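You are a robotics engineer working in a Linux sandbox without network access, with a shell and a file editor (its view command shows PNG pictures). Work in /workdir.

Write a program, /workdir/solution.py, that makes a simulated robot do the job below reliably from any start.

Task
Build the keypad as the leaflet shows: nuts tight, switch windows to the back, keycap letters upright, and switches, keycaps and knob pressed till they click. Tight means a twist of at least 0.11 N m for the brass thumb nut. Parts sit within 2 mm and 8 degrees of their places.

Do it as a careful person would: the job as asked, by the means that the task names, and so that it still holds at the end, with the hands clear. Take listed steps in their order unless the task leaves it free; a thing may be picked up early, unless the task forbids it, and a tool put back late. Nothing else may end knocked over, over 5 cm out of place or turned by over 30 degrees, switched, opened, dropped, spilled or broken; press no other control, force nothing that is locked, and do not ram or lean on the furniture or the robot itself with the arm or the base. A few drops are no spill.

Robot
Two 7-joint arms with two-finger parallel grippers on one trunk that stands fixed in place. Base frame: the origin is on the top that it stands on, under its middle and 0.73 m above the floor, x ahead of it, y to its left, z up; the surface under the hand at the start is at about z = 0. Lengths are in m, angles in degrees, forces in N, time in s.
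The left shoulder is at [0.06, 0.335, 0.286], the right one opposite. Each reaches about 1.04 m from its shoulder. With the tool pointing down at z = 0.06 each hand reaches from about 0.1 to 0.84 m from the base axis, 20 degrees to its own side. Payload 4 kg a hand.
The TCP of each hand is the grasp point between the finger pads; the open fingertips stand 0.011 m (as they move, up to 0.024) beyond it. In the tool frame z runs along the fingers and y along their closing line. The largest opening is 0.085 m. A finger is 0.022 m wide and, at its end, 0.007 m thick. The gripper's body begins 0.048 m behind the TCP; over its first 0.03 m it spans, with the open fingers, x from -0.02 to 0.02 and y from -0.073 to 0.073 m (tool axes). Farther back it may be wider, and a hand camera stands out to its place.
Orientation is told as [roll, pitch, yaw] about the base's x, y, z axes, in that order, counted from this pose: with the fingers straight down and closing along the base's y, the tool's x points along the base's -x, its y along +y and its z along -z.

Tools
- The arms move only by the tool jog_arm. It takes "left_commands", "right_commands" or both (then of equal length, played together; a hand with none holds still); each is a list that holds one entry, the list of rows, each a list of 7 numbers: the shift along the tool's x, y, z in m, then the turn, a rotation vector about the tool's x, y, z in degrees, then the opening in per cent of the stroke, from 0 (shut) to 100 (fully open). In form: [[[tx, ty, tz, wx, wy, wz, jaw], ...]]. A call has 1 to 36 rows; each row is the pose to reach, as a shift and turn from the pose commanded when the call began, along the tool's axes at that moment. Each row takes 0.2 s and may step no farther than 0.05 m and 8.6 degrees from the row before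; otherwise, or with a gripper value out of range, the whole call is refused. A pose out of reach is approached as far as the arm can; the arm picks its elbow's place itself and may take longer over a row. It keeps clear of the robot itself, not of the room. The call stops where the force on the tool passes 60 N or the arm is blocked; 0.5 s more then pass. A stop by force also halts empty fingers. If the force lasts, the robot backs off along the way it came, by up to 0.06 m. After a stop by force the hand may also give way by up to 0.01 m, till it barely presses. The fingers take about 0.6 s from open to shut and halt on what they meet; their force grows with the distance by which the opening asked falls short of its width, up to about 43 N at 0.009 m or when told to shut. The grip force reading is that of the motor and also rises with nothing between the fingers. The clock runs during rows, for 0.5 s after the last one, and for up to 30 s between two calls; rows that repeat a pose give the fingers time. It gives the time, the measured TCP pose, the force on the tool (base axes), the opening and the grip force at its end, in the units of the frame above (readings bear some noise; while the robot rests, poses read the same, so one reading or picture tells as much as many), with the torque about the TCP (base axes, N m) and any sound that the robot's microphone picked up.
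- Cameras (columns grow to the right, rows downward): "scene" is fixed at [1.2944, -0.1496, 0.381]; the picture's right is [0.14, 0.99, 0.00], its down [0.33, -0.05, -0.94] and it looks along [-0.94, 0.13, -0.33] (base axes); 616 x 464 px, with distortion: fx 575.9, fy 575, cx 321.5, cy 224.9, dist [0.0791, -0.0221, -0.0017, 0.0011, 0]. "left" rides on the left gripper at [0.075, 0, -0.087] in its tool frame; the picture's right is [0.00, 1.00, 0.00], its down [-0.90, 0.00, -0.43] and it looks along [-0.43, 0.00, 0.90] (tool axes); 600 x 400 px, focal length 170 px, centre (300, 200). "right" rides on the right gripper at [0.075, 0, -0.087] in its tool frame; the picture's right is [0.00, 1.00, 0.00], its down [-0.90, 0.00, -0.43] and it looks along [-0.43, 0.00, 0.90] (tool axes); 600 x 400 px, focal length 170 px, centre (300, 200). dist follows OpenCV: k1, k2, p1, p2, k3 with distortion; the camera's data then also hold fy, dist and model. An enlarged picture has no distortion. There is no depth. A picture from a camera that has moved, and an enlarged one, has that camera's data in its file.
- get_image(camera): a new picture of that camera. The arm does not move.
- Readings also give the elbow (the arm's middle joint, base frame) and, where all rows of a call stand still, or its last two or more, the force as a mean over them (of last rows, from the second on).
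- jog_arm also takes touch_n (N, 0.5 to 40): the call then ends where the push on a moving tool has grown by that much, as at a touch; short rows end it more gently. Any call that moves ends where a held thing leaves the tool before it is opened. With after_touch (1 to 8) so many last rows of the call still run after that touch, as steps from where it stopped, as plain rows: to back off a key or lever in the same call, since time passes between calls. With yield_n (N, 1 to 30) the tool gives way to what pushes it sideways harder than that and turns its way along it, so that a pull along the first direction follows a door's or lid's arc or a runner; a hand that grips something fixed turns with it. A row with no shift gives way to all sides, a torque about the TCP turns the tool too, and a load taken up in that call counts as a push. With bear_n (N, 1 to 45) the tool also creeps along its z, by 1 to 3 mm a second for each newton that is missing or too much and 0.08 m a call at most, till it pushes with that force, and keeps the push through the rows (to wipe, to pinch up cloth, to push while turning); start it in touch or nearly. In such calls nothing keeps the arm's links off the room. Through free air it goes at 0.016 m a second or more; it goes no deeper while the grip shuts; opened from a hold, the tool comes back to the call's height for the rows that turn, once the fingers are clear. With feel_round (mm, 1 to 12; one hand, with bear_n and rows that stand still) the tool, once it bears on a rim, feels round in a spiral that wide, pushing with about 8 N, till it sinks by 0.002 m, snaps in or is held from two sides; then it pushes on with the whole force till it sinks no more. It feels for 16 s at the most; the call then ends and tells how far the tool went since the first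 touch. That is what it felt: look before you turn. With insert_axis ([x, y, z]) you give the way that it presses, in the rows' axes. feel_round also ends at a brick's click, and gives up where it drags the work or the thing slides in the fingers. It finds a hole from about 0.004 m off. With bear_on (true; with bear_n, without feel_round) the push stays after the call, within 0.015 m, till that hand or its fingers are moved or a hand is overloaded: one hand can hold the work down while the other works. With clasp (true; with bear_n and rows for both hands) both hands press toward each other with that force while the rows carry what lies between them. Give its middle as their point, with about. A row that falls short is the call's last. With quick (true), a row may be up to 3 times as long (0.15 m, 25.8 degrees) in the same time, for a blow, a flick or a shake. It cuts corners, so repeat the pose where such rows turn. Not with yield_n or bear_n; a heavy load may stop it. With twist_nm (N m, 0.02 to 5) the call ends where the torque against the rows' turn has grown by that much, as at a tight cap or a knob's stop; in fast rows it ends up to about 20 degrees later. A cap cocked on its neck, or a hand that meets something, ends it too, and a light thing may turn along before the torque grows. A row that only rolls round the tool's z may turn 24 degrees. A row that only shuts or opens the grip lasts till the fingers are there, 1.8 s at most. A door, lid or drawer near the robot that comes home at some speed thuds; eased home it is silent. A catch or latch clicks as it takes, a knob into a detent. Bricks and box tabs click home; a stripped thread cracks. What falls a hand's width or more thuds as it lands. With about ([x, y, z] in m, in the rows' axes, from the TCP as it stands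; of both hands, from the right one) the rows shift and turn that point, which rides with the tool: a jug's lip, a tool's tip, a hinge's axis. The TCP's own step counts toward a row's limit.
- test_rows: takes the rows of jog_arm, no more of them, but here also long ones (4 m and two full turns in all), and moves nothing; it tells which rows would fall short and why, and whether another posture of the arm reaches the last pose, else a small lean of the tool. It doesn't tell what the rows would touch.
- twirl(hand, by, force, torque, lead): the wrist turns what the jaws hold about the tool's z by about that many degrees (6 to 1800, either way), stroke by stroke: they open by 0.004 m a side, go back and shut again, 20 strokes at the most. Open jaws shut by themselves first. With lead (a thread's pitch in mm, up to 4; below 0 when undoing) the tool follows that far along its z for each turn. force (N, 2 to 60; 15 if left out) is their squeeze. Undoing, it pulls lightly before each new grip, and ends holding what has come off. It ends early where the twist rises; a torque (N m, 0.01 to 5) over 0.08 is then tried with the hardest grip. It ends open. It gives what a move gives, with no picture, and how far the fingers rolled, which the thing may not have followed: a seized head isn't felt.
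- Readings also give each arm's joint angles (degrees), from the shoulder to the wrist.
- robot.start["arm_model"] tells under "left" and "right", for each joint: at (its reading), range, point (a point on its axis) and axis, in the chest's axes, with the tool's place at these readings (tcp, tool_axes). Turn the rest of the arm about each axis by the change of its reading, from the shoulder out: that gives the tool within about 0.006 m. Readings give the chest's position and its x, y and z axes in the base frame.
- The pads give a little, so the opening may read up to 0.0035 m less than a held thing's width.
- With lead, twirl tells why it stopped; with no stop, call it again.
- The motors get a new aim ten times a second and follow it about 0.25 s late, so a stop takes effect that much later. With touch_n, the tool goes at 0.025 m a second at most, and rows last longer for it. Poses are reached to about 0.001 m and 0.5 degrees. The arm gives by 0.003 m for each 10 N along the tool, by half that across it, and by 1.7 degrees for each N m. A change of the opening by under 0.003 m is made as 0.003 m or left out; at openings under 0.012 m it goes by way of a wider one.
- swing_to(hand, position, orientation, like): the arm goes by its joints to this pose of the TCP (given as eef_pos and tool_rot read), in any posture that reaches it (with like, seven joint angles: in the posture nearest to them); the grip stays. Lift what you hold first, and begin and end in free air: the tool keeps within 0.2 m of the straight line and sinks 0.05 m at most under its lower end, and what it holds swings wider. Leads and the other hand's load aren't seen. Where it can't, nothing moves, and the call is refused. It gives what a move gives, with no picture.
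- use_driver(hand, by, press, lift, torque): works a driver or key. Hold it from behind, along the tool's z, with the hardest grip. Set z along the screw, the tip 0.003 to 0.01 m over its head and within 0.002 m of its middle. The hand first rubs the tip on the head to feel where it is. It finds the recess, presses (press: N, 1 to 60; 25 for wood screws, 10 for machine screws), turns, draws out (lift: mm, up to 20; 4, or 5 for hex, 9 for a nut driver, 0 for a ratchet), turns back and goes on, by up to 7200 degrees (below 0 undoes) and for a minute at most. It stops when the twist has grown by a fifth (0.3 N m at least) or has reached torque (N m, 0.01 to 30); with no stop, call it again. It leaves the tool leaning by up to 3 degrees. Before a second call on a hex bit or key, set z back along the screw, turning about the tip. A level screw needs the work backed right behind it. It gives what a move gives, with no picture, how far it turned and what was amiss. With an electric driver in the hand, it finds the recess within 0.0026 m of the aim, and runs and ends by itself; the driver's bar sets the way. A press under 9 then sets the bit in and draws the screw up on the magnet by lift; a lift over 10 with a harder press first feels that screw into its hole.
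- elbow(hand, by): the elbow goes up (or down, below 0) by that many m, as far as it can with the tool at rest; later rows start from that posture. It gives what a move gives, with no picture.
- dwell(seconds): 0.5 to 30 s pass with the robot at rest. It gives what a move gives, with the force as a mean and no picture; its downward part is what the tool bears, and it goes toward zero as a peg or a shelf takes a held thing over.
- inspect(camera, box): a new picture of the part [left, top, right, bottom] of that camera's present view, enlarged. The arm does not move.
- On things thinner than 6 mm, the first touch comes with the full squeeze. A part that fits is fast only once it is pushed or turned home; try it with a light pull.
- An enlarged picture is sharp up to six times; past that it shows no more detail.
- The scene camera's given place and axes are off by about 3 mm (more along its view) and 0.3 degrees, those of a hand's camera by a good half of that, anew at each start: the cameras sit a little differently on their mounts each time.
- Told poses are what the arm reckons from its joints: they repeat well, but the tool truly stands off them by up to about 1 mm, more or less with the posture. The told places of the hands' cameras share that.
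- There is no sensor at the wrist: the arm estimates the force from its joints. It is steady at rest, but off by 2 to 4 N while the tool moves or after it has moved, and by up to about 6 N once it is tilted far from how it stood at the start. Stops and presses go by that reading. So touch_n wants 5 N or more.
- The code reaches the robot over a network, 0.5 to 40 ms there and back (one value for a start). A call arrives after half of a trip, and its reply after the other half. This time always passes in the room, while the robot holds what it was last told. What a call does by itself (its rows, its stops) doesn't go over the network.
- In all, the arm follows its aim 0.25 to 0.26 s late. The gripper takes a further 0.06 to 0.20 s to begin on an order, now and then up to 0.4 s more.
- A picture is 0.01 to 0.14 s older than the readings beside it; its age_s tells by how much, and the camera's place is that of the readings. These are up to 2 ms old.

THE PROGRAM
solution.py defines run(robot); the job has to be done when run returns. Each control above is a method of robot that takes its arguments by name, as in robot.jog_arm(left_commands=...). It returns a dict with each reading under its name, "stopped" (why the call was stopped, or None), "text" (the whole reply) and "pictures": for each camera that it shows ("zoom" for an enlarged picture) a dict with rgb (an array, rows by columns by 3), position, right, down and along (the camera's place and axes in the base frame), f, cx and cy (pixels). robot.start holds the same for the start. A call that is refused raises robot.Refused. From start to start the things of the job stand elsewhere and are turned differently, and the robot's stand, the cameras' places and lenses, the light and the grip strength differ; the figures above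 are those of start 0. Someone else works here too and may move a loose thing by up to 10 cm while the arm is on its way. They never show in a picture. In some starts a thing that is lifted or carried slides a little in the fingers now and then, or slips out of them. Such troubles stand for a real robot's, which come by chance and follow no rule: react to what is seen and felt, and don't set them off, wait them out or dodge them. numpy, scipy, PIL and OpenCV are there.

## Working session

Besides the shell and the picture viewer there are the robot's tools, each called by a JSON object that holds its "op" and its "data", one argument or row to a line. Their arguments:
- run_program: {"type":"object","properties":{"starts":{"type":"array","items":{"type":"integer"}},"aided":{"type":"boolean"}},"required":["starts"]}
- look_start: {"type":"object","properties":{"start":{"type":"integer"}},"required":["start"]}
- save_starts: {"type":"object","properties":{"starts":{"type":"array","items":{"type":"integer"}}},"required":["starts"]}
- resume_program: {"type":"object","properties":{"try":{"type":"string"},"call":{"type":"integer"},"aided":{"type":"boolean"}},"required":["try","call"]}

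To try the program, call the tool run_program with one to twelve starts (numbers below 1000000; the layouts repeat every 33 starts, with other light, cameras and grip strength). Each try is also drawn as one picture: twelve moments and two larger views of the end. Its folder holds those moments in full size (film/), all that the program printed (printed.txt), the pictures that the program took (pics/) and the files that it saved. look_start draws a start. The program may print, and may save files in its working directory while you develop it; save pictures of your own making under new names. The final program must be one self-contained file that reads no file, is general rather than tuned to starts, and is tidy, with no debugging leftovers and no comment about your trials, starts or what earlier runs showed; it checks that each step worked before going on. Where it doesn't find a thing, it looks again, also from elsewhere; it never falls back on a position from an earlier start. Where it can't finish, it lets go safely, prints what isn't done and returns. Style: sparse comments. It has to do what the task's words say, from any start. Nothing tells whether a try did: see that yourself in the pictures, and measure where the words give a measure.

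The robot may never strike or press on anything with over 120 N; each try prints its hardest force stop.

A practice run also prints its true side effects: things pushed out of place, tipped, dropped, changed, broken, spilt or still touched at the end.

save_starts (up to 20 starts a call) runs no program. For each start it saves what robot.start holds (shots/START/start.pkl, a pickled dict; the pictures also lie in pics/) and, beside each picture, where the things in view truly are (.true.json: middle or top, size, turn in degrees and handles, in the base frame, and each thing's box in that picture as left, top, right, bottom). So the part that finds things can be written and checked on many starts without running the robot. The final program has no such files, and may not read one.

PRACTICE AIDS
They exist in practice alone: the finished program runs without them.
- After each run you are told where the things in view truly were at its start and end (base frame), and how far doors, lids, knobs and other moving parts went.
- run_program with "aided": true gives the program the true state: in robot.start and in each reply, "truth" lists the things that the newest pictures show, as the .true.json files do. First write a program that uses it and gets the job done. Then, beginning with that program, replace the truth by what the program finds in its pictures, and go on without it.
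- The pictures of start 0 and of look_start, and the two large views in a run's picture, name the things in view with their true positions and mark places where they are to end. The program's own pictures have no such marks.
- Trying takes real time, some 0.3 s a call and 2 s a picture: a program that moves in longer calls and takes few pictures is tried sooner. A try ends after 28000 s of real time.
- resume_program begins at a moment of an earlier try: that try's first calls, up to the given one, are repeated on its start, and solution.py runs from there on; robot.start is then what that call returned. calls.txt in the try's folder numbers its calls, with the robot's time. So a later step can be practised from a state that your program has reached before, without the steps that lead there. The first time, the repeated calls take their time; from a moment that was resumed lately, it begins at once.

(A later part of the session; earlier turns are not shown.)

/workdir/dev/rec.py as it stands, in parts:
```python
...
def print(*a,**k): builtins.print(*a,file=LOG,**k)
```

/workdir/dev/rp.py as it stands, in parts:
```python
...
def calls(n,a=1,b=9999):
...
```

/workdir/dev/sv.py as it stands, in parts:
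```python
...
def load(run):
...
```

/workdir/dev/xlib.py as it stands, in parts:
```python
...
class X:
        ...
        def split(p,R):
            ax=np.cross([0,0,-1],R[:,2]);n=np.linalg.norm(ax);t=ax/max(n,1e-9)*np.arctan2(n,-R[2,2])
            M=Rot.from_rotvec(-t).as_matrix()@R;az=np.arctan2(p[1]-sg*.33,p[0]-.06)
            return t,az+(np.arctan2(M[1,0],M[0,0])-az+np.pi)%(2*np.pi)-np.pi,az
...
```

```bash
cd /workdir; cat > dev/seq.py <<'P'
import sys,glob,json,os
d=glob.glob('/workdir/runs/%03d_start%s'%(int(sys.argv[1].split('_')[0]),sys.argv[1].split('_')[1]))[0]
C=[l.split() for l in open(d+'/calls.txt')]
P=sorted(glob.glob(d+'/pics/*_zoom.json'),key=lambda f:int(os.path.basename(f).split('_')[0]))
a,b=map(int,sys.argv[2:4]);t=0;ins=[c for c in C if c[3]=='inspect'];m=dict(zip([c[0] for c in ins],P))
if len(P)!=len(ins): print(len(P),len(ins))
for c in C:
    dt=float(c[1])-t;t=float(c[1])
    if a<=int(c[0])<=b:
        if c[3]=='inspect':
            j=json.load(open(m[c[0]]));print('| %s=%s'%(c[0],os.path.basename(m[c[0]])[:-10]),[round(x*100) for x in j['position']],end=' ')
        else: print(c[3][0]+('%.1f'%dt if c[3][0]!='j' else ''),end=' ')
P
python3 dev/seq.py 53_260 59 760
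```

```text
s10.2 j | 61=067 [66, -3, 24] | 62=068 [66, -3, 24] | 63=069 [66, -3, 24] s5.2 s3.8 j | 67=074 [79, 18, 24] | 68=075 [79, 18, 24] | 69=076 [79, 18, 24] j s2.2 j | 73=081 [76, 20, 17] | 74=082 [76, 20, 17] | 75=083 [76, 20, 17] j j j j | 80=089 [76, 21, 17] | 81=090 [76, 21, 17] | 82=091 [76, 21, 17] s2.5 j j | 86=096 [65, -3, 18] | 87=097 [65, -3, 18] j j | 90=100 [55, -1, 18] | 91=101 [55, -1, 18] j j | 94=105 [59, -2, 15] | 95=106 [59, -2, 15] | 96=107 [59, -2, 15] j j j j j j j | 104=116 [59, -2, 18] | 105=117 [59, -2, 18] s1.7 j | 108=121 [72, -2, 24] | 109=122 [72, -2, 24] | 110=123 [72, -2, 24] j s4.9 j | 114=128 [79, 3, 18] | 115=129 [79, 3, 18] | 116=130 [79, 3, 18] j j j j | 121=136 [79, 3, 17] | 122=137 [79, 3, 17] | 123=138 [79, 3, 17] s6.3 j j | 127=143 [65, 0, 17] | 128=144 [65, 0, 17] j j | 131=147 [55, 1, 17] | 132=148 [55, 1, 17] j j | 135=152 [60, 1, 15] | 136=153 [60, 1, 15] | 137=154 [60, 1, 15] j j j j j | 143=161 [60, 1, 17] | 144=162 [60, 1, 17] s3.8 s3.1 j | 148=167 [40, 20, 19] s3.1 s2.6 j | 152=171 [64, 23, 19] s4.1 j | 155=175 [66, 18, 19] j s1.0 j | 159=179 [68, 16, 16] j j j j | 164=185 [68, 16, 16] s3.0 s2.2 j | 168=190 [67, -8, 18] | 169=191 [67, -8, 18] j j | 172=194 [67, -8, 16] j j j j j | 178=201 [67, -8, 19] | 179=202 [67, -8, 19] j s3.7 j j s3.1 j | 186=210 [64, -13, 18] | 187=211 [64, -13, 18] j j t8.2 j j | 193=218 [67, -5, 14] | 194=219 [67, -5, 14] j t8.5 j j | 199=225 [67, -5, 14] | 200=226 [67, -5, 14] j t8.5 j j | 205=232 [67, -5, 14] | 206=233 [67, -5, 14] j t8.2 j j | 211=239 [67, -5, 14] | 212=240 [67, -5, 14] j t8.5 j j | 217=246 [67, -5, 14] | 218=247 [67, -5, 14] j t8.5 j j | 223=252 [67, -5, 14] | 224=253 [67, -5, 14] j t8.6 j j | 229=259 [67, -5, 14] | 230=260 [67, -5, 14] j t8.5 j j | 235=266 [67, -4, 14] |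 236=267 [67, -4, 14] j t8.6 j j | 241=273 [67, -5, 14] | 242=274 [67, -5, 14] j j s3.1 j j j j j s2.6 j | 253=286 [65, -12, 18] | 254=287 [65, -12, 18] j j j j | 259=292 [65, -2, 14] | 260=293 [65, -2, 14] j j j | 264=298 [65, -2, 14] | 265=299 [65, -2, 14] j t8.6 j j | 270=304 [65, -2, 14] | 271=305 [65, -2, 14] j t23.4 j j | 276=311 [65, -2, 14] | 277=312 [65, -2, 14] j j j | 281=316 [66, -3, 18] | 282=317 [66, -3, 18] s3.8 j s2.5 j | 287=322 [80, -3, 19] j s2.8 s3.1 j | 292=328 [81, -10, 18] j j j j | 297=333 [83, -10, 18] s4.0 j | 300=336 [38, 13, 18] j j j s2.9 j | 306=342 [40, 17, 18] j s0.9 j | 310=347 [40, 17, 16] j j j j | 315=352 [41, 17, 16] s3.0 j | 318=355 [68, 12, 18] | 319=356 [68, 12, 18] j j | 322=359 [68, 13, 16] j j j j j j j | 330=368 [68, 13, 19] | 331=369 [68, 13, 19] j s3.6 j j s2.7 j | 338=376 [67, 14, 18] | 339=377 [67, 14, 18] j j j j | 344=383 [58, 15, 14] | 345=384 [58, 15, 14] j j j | 349=388 [58, 15, 14] | 350=389 [58, 15, 14] j j j | 354=393 [59, 15, 14] | 355=394 [59, 15, 14] j j j | 359=399 [59, 15, 14] | 360=400 [59, 15, 14] j j j | 364=404 [59, 16, 14] | 365=405 [59, 16, 14] j j j | 369=410 [59, 16, 14] | 370=411 [59, 16, 14] j j j | 374=415 [60, 16, 14] | 375=416 [60, 16, 14] j t8.6 j j | 380=421 [60, 16, 14] | 381=422 [60, 16, 14] j t16.4 j j | 386=428 [60, 17, 14] | 387=429 [60, 17, 14] j s3.5 j s3.0 s1.3 s2.8 j | 395=437 [61, 10, 25] | 396=438 [61, 10, 25] | 397=439 [61, 10, 25] s3.6 j | 400=442 [65, 9, 31] s2.7 j | 403=445 [66, 7, 25] | 404=446 [66, 7, 25] | 405=447 [66, 7, 25] j s2.7 s3.7 s3.7 j j s2.7 j | 414=457 [69, 15, 18] | 415=458 [69, 15, 18] j j j j | 420=463 [60, 16, 14] | 421=464 [60, 16, 14] j t11.2 j j | 426=470 [60, 17, 14] | 427=471 [60, 17, 14] j j j | 431=475 [61, 17, 18] | 432=476 [61, 17, 18] s3.7 j j s2.1 j | 438=482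 [44, 17, 12] j j j j | 443=487 [46, 17, 12] s2.7 s1.8 j | 447=491 [39, 9, 18] j j j s2.8 s2.6 j | 454=499 [43, 14, 19] j s2.9 s4.1 j | 459=504 [22, 18, 10] j j j j | 464=509 [25, 17, 10] s3.5 s2.9 j | 468=513 [39, 7, 18] j j j s1.9 s1.9 j | 475=520 [29, 11, 19] j s6.1 j | 479=525 [35, 9, 19] j j j j | 484=530 [37, 11, 19] s5.8 j | 487=533 [65, 2, 18] | 488=534 [65, 2, 18] j j | 491=537 [65, 2, 16] j j j j j j j j s3.4 j | 502=548 [28, 2, 19] j s3.0 j | 506=553 [29, 8, 17] j j j j | 511=558 [29, 8, 16] s4.4 j | 514=561 [62, 10, 18] | 515=562 [62, 10, 18] j j | 518=565 [62, 10, 16] j j j j j j j s1.3 j | 528=575 [54, 13, 19] s6.6 j | 531=578 [60, 6, 18] j s4.4 j | 535=583 [52, 3, 18] j j j j | 540=588 [53, 2, 17] s5.0 j | 543=591 [48, 9, 12] j j j s2.1 j | 549=597 [44, 10, 19] j s6.1 s2.5 j | 554=602 [26, 12, 15] j j j j | 559=607 [30, 12, 17] s3.8 j j j j j j j s5.9 j j j j j | 574=625 [48, 4, 9] j j j s2.8 s2.9 j | 581=632 [40, 17, 19] j s2.4 s2.7 j | 586=637 [50, 3, 12] s3.4 s3.3 s1.1 j | 591=643 [32, -18, 19] s1.6 s2.2 j | 595=647 [44, 14, 29] s1.6 j | 598=650 [51, 12, 19] j s3.8 j | 602=654 [57, 2, 12] j j j j | 607=659 [55, 3, 12] s5.2 s4.3 j | 611=663 [35, 16, 17] j j j s3.2 s2.9 j | 618=671 [37, 7, 19] j s3.0 s4.7 j | 623=676 [21, -1, 12] j j j j | 628=681 [22, 1, 12] s4.5 s3.2 j | 632=685 [35, 16, 17] j j j s3.4 s3.7 j | 639=692 [37, 14, 19] j s3.0 s4.7 j | 644=698 [21, -1, 12] j j j j | 649=703 [22, 1, 12] s4.2 s3.2 j | 653=707 [35, 16, 17] j j j s3.5 s3.6 j | 660=714 [31, 18, 19] j s3.0 s4.7 j | 665=719 [21, -1, 12] j j j j | 670=724 [22, 1, 12] s4.4 s3.1 j | 674=729 [35, 16, 17] j j j s3.4 s3.7 j | 681=736 [24, 14, 19] j s3.2 s5.3 j | 686=741 [19, -3, 7] j j j j | 691=746 [21, 0, 8] s4.7 s3.7 j | 695=750 [39, 12, 18] j j j s2.7 j | 701=756 [30, 7, 19] j s3.0 s3.1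 j | 706=762 [25, 4, 13] j j j j | 711=767 [27, 5, 13] s5.6 j | 714=770 [36, 16, 18] j j j s1.8 j | 720=776 [33, 17, 19] j s6.7 j | 724=780 [44, 11, 17] j j j j | 729=785 [44, 11, 17] s4.6 j | 732=788 [61, 9, 18] | 733=789 [61, 9, 18] j j | 736=792 [61, 9, 16] j j j j j j j j s1.5 j | 747=804 [48, 19, 18] j s0.9 j | 751=808 [48, 19, 17] j j j j | 756=813 [48, 19, 17] s5.9 j | 759=816 [53, 8, 18] | 760=817 [53, 8, 18] 
```

View /workdir/runs/053_start260/film.png

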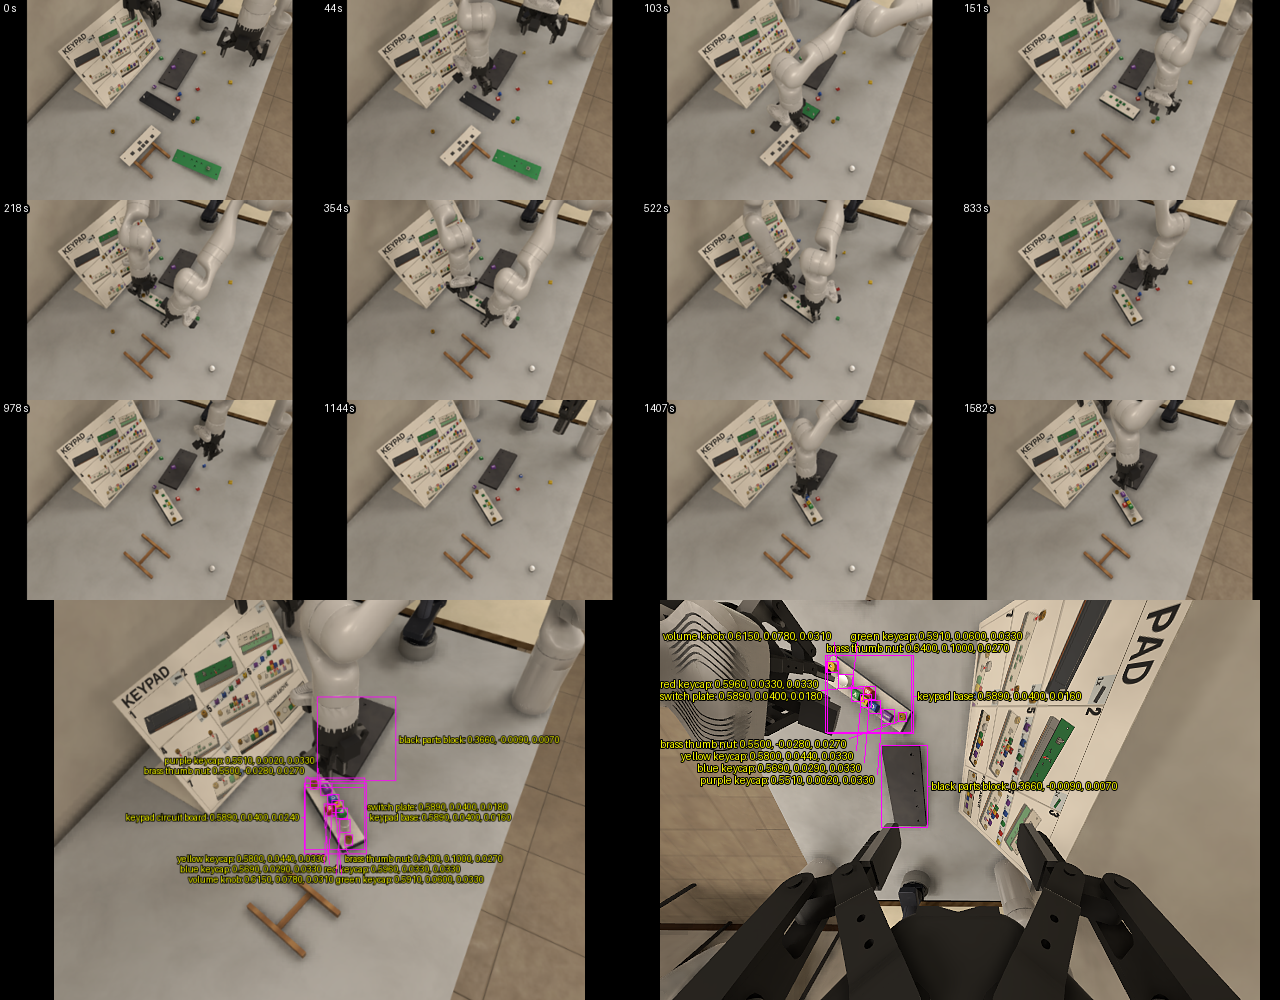

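```bash
cd /workdir/dev; ls src; wc -l src/*; cat src/30_arm.py
```

```text
00_head.py
05_boxes.py
10_shape.py
15_parts.py
20_fit.py
25_chart.py
30_arm.py
40_bench.py
45_survey.py
50_handle.py
60_build.py
   108 src/00_head.py
    61 src/05_boxes.py
   131 src/10_shape.py
   202 src/15_parts.py
   251 src/20_fit.py
   116 src/25_chart.py
   238 src/30_arm.py
   142 src/40_bench.py
   245 src/45_survey.py
   251 src/50_handle.py
   321 src/60_build.py
  2066 total
# ---------------------------------------------------------------- the arms

STROKE = 0.085
GIVE = 0.6 * MM
TIGHT = 0.2
UPPER_ARM, FOREARM, WRIST = 0.4208, 0.3143, 0.3095
POST_REACH = 0.104
COLUMN = joined([bulk(0, 0, (-50, 200), 49), bulk((-54, 0), 28, (0, 115)), bulk(0, 0, (230, 286), 56)])
CAMERA = shift(0.0757, 0, -0.087) @ turn(Y, -25.5) @ turn(Z, 90)


def about(axis, radians):
    """Batched rotations about coordinate axis 1 (y) or 2 (z)."""
    K = np.cross(np.eye(3), np.eye(3)[axis])
    radians = np.asarray(radians)[..., None, None]
    return np.eye(3) + np.sin(radians) * K + (1 - np.cos(radians)) * K @ K


def hand_bulk(opening, closed=None):
    """The hand's boxes in the tool frame, over the fingers' way from one opening to another."""
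    closed = opening if closed is None else closed
    tip, near, far = fingertip(closed) / MM, closed / 2 / MM, opening / 2 / MM
    fingers = [bulk(x, (side * near, side * (far + out)), (tip - high, tip - low))
               for x, out, low, high in ((8.5, 7, 0, 3), (11, 7, 2.5, 38), (7.5, 13.5, 6.5, 40), (20, 30, 40, 75))
               for side in (1, -1)]
    return joined(fingers, [bulk(20, 73, (-95, -48), 3), bulk((66, 98), 13, (-116, -82), 4),
                            bulk((-54, 66), 15, (-119, -81), 3), bulk((38, 82), 45, (-170, -133), 5),
                            bulk(0, 0, (-310, -125), 52)])


def shaky(joints):
    """With its shoulder and its wrist both straight, an arm can't hold the tool still."""
    return np.hypot(joints[..., 1], joints[..., 5]) < 20


def heard(reply, *sounds):
    return any(sound in str(reply.get("heard")) for sound in sounds)


class Arm:
    def __init__(self, robot, name, readings):
        self.robot, self.name, self.readings = robot, name, readings
        self.side = 1 if name == "left" else -1
        model = robot.start["arm_model"][name]
        chest = pose(readings["chest position"], np.transpose(readings["chest axes"]))
        points, axes = apply(chest, model["point"]), unit(np.array(model["axis"]) @ chest[:3, :3].T)
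        self.first, self.limits = np.array(model["at"]), np.array(model["range"])
        self.first_tool = chest @ pose(model["tcp"], Rotation.from_matrix(np.transpose(model["tool_axes"])).as_matrix())
        self.lines = np.stack([np.c_[points, np.ones(7)], np.c_[axes, np.zeros(7)]], 2)
        self.twists = np.zeros((7, 4, 4))
        self.twists[:, :3, :3] = np.cross(np.eye(3), axes[:, None])
        self.twists[:, :3, 3] = np.cross(points, axes)
        self.shoulder = np.r_[points[0, :2], points[1, 2]]
        self.column = placed(pose(self.shoulder * [1, 1, 0]), COLUMN)
        self.links = rod(0.62 * points[1] + 0.38 * points[3], points[3], 62), rod(points[3], points[5], 58)
        self.mount, self.mounts, self.white = np.eye(4), [], np.ones(3)
        self.aim, self.asked, self.busy, self.settled, self.clicked = self.tool, STROKE, False, True, False
        self.load = self.hold = self.width = self.empty = self.popped_at = None

    @property
    def tool(self):
        R = Rotation.from_euler("xyz", self.read("tool_rot"), degrees=True).as_matrix()
        return pose(self.read("eef_pos"), R) @ DOWN

    @property
    def joints(self):
        return self.read("joint angles")

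    @property
    def opening(self):
        return float(self.read("gripper_width"))

    def read(self, what):
        return np.array(self.readings[f"{self.name}_{what}"], float)

    def frames(self, joints):
        """How each link has moved since the start; the last entry is the tool's pose."""
        a = np.radians(joints - self.first)[..., None, None]
        steps = np.eye(4) + np.sin(a) * self.twists + (1 - np.cos(a)) * (self.twists @ self.twists)
        frames = list(itertools.accumulate(np.moveaxis(steps, -3, 0), np.matmul))
        return np.array(frames + [frames[-1] @ self.first_tool])

    def follow(self, joints, T):
        """The joints after the least motion that brings the tool to a pose nearby."""
        for _ in range(30):
            frames = self.frames(joints)
            error = np.r_[T[:3, 3] - frames[7, :3, 3], rotvec(T @ inv(frames[7]))]
            if norm(error) < 1e-4:
                return joints
            points, axes = np.moveaxis((frames[:7] @ self.lines)[:, :3], 2, 0)
            J = np.c_[np.cross(axes, frames[7, :3, 3] - points), axes].T
            step = np.degrees(J.T @ np.linalg.solve(J @ J.T + 1e-5 * np.eye(6), error))
            joints = joints + step * min(1, 8 / np.abs(step).max())
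        return np.full(7, np.nan)

    def leeway(self, joints):
        return np.nan_to_num(np.minimum(joints - self.limits[:, 0], self.limits[:, 1] - joints), nan=-99)

    def postures(self, T):
        """Rough joint angles for tool poses, for each swivel of the elbow and bend of the wrist that clears the post."""
        swivel = np.radians([0, 20, -20, 40, -40] * 2)
        bend = np.repeat([1, -1], 5)
        T = T[..., None, :, :]
        span = T[..., :3, 3] - WRIST * T[..., :3, 2] - self.shoulder
        with np.errstate(invalid="ignore"):
            q4 = np.arccos((norm(span) ** 2 - UPPER_ARM ** 2 - FOREARM ** 2) / (2 * UPPER_ARM * FOREARM))
        upper = (about(2, np.arctan2(span[..., 1], span[..., 0])) @ about(1, np.arccos(unit(span)[..., 2]))
                 @ about(2, swivel) @ about(1, -np.arctan2(FOREARM * np.sin(q4), UPPER_ARM + FOREARM * np.cos(q4))))
        wrist = np.swapaxes(upper @ about(1, q4), -1, -2) @ T[..., :3, :3] @ about(2, np.pi)

        def angles(R, sign):
            return (np.arctan2(sign * R[..., 1, 2], sign * R[..., 0, 2]), sign * np.arccos(np.clip(R[..., 2, 2], -1, 1)),
                    np.arctan2(sign * R[..., 2, 1], -sign * R[..., 2, 0]))

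        joints = np.stack(np.broadcast_arrays(*angles(upper, -np.sign(upper[..., 2, 0])), q4, *angles(wrist, bend)), -1)
        elbow, end = (self.shoulder + UPPER_ARM * upper[..., 2])[..., :2], (self.shoulder + span)[..., :2]
        along = np.clip(np.sum(end * (end - elbow), -1) / norm(end - elbow) ** 2, 0, 1)
        joints[(norm(end + along[..., None] * (elbow - end)) < POST_REACH) | shaky(np.degrees(joints))] = np.nan
        return np.degrees(joints) * [-self.side, 1, self.side, 1, self.side, 1, self.side]

    def reach(self, *poses):
        """The cost of passing through some poses in one posture (inf: it can't), and the joints at the first."""
        joints = np.array([self.postures(T) for T in poses])
        leeway = self.leeway(joints)
        cost = (np.sum(np.maximum(1 - leeway / [90, 25, 40, 22, 40, 25, 50], 0) ** 2, -1) * 4
                + (joints[..., 2] / 50) ** 2 + (joints[..., 4] / 100) ** 2).max(0)
        cost[(leeway.min((0, -1)) < 4) | ~(np.ptp(joints, axis=0)[..., :6].max(-1) < 50)] = np.inf
        cost[~(np.ptp(joints[..., 6], axis=0) < 150)] = np.inf
        best = cost.argmin(-1)
        return cost.min(-1), np.take_along_axis(joints[0], best[..., None, None], -2)[..., 0, :]

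    def bulk(self, joints, hand=None):
        frames = self.frames(joints)
        if hand is None:
            hand = joined(hand_bulk(self.opening), placed(self.hold, self.load.bulk) if self.load else [])
        return joined(placed(frames[2], self.links[0]), placed(frames[4], self.links[1]), placed(frames[7], hand))

    def call(self, control, **arguments):
        reply = getattr(self.robot, control)(**arguments)
        self.readings.update(reply)
        self.settled = False
        self.clicked |= heard(reply, "snap", "click")
        if heard(reply, "pop"):
            self.popped_at = apply(self.tool, fingertip(self.opening) * Z)
        if self.load and (self.opening < self.empty or "left the tool" in reply["text"]):
            lost, self.load, self.aim = self.load, None, self.tool
            raise lost.missing(self.tool @ self.hold)
        return reply

    def jog(self, poses, openings=None, **options):
        """Rows count from the pose last commanded, so that pose is kept in aim."""
        rows = [[*step[:3, 3], *np.degrees(rotvec(step)), 100 * opening / STROKE]
                for step, opening in zip(inv(self.aim) @ poses, openings or itertools.repeat(self.asked))]
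        reply = self.call("jog_arm", **{f"{self.name}_commands": [np.round(rows, 6).tolist()]}, **options)
        way, self.aim = unit((poses[-1] - self.aim)[:3, 3]), poses[-1]
        if reply["stopped"]:
            self.aim = pose(way * (way @ (self.tool - self.aim)[:3, 3])) @ self.aim
        off, turned = apart(self.aim, self.tool)
        if off > 2.5 * MM + GIVE * norm(self.read("contact_force")) or turned > 3:
            self.aim = self.tool
        return reply

    def move(self, T, pace=0.02, **options):
        """A straight move; pace is the length of a row."""
        way = inv(self.aim) @ T
        rows = int(np.clip(np.ceil(max(norm(way[:3, 3]) / pace, np.degrees(norm(rotvec(way))) / 6)), 1, 36))
        return self.jog([self.aim @ pose(way[:3, 3] * u, rot(rotvec(way) * u)) for u in np.arange(1, rows + 1) / rows],
                        **options)

    def rolled(self, degrees):
        return [self.aim @ turn(Z, a) for a in np.linspace(0, degrees, int(abs(degrees) / 23) + 2)]

    def roll(self, degrees):
        return self.jog(self.rolled(degrees)[1:])

    def spin(self, degrees, opening):
        """Two quick strokes that turn what stands between the fingers."""
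        way = self.rolled(degrees)
        return self.jog((way + way[::-1]) * 2, ([opening] * len(way) + [self.asked] * len(way)) * 2)

    def tighten(self, degrees):
        """One stroke with feeling; tells whether the twist rose to TIGHT."""
        start = self.aim
        reply = self.call("twirl", hand=self.name, by=float(degrees), lead=PITCH / MM, torque=TIGHT)
        self.aim = self.tool
        self.roll(heading(inv(self.aim) @ start))
        return "torque asked" in reply["text"]

    def grip(self, opening):
        self.asked = min(opening, STROKE)
        return self.jog([self.aim] * 2)

    def take(self, part, width):
        self.grip(width - 0.01 if width > 0.04 else 0)
        self.load, self.width, self.empty = part, width, 0.6 * self.asked + 0.4 * width

    def swing(self, joints, T=None):
        T = self.frames(joints)[7] if T is None else T
        angles = Rotation.from_matrix((T @ DOWN)[:3, :3]).as_euler("xyz", degrees=True)
        try:
            reply = self.call("swing_to", hand=self.name, position=T[:3, 3].tolist(), orientation=angles.tolist(),
                              like=joints.tolist())
            self.aim = self.tool if reply["stopped"] else T
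        except self.robot.Refused:
            way = self.frames(np.linspace(self.joints, joints, int(np.abs(joints - self.joints).max() / 20) + 2))[7]
            for waypoint in [*way[1:-1], T]:
                reply = self.move(waypoint)
                if reply["stopped"]:
                    break
        if reply["stopped"] or apart(self.tool, T)[0] > 0.01:
            raise Trouble(f"the {self.name} arm did not get through")

    def picture(self, zoom=1, centre=(300, 200)):
        if not self.settled:
            self.jog([self.aim])
            self.settled = True
        half = np.array([300, 200]) / zoom
        centre = np.clip(np.round(centre), half, (600, 400) - half)
        reply = self.robot.inspect(camera=self.name, box=np.r_[centre - half, centre + half].tolist())
        return View(reply["pictures"]["zoom"], self.mount, self.white, self.tool, self.opening)

    def look(self, point, zoom=6):
        seen = apply(inv(self.tool @ CAMERA), point)
        return self.picture(zoom, (300, 200) + 170 * seen[:2] / max(seen[2], MM))

    def balance(self, point):
        """Takes the table around a point for a middle grey."""
        self.white = self.white * np.median(self.look(point, 3.5).rgb, axis=(0, 1)) / 128

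    def calibrate(self):
        """Finds the camera's seat from where it sees the open finger pads."""
        view = self.look(apply(self.tool, -5 * MM * Z), 3)
        view.free[:], view.place = 1, view.told
        pads, agreement = fit(pads_shape(STROKE + 0.1 * MM), self.tool, [view], (4, 4, 4, 0.2, 0.2, 0.2), 6 * MM)
        self.mounts.append((agreement, inv(view.told) @ self.tool @ inv(pads) @ view.told))
        best = max(agreement for agreement, _ in self.mounts)
        good = np.array([mount for agreement, mount in self.mounts if agreement > best - 0.1])
        self.mount = pose(np.median(good[:, :3, 3], 0), Rotation.from_matrix(good[:, :3, :3]).mean().as_matrix())
```

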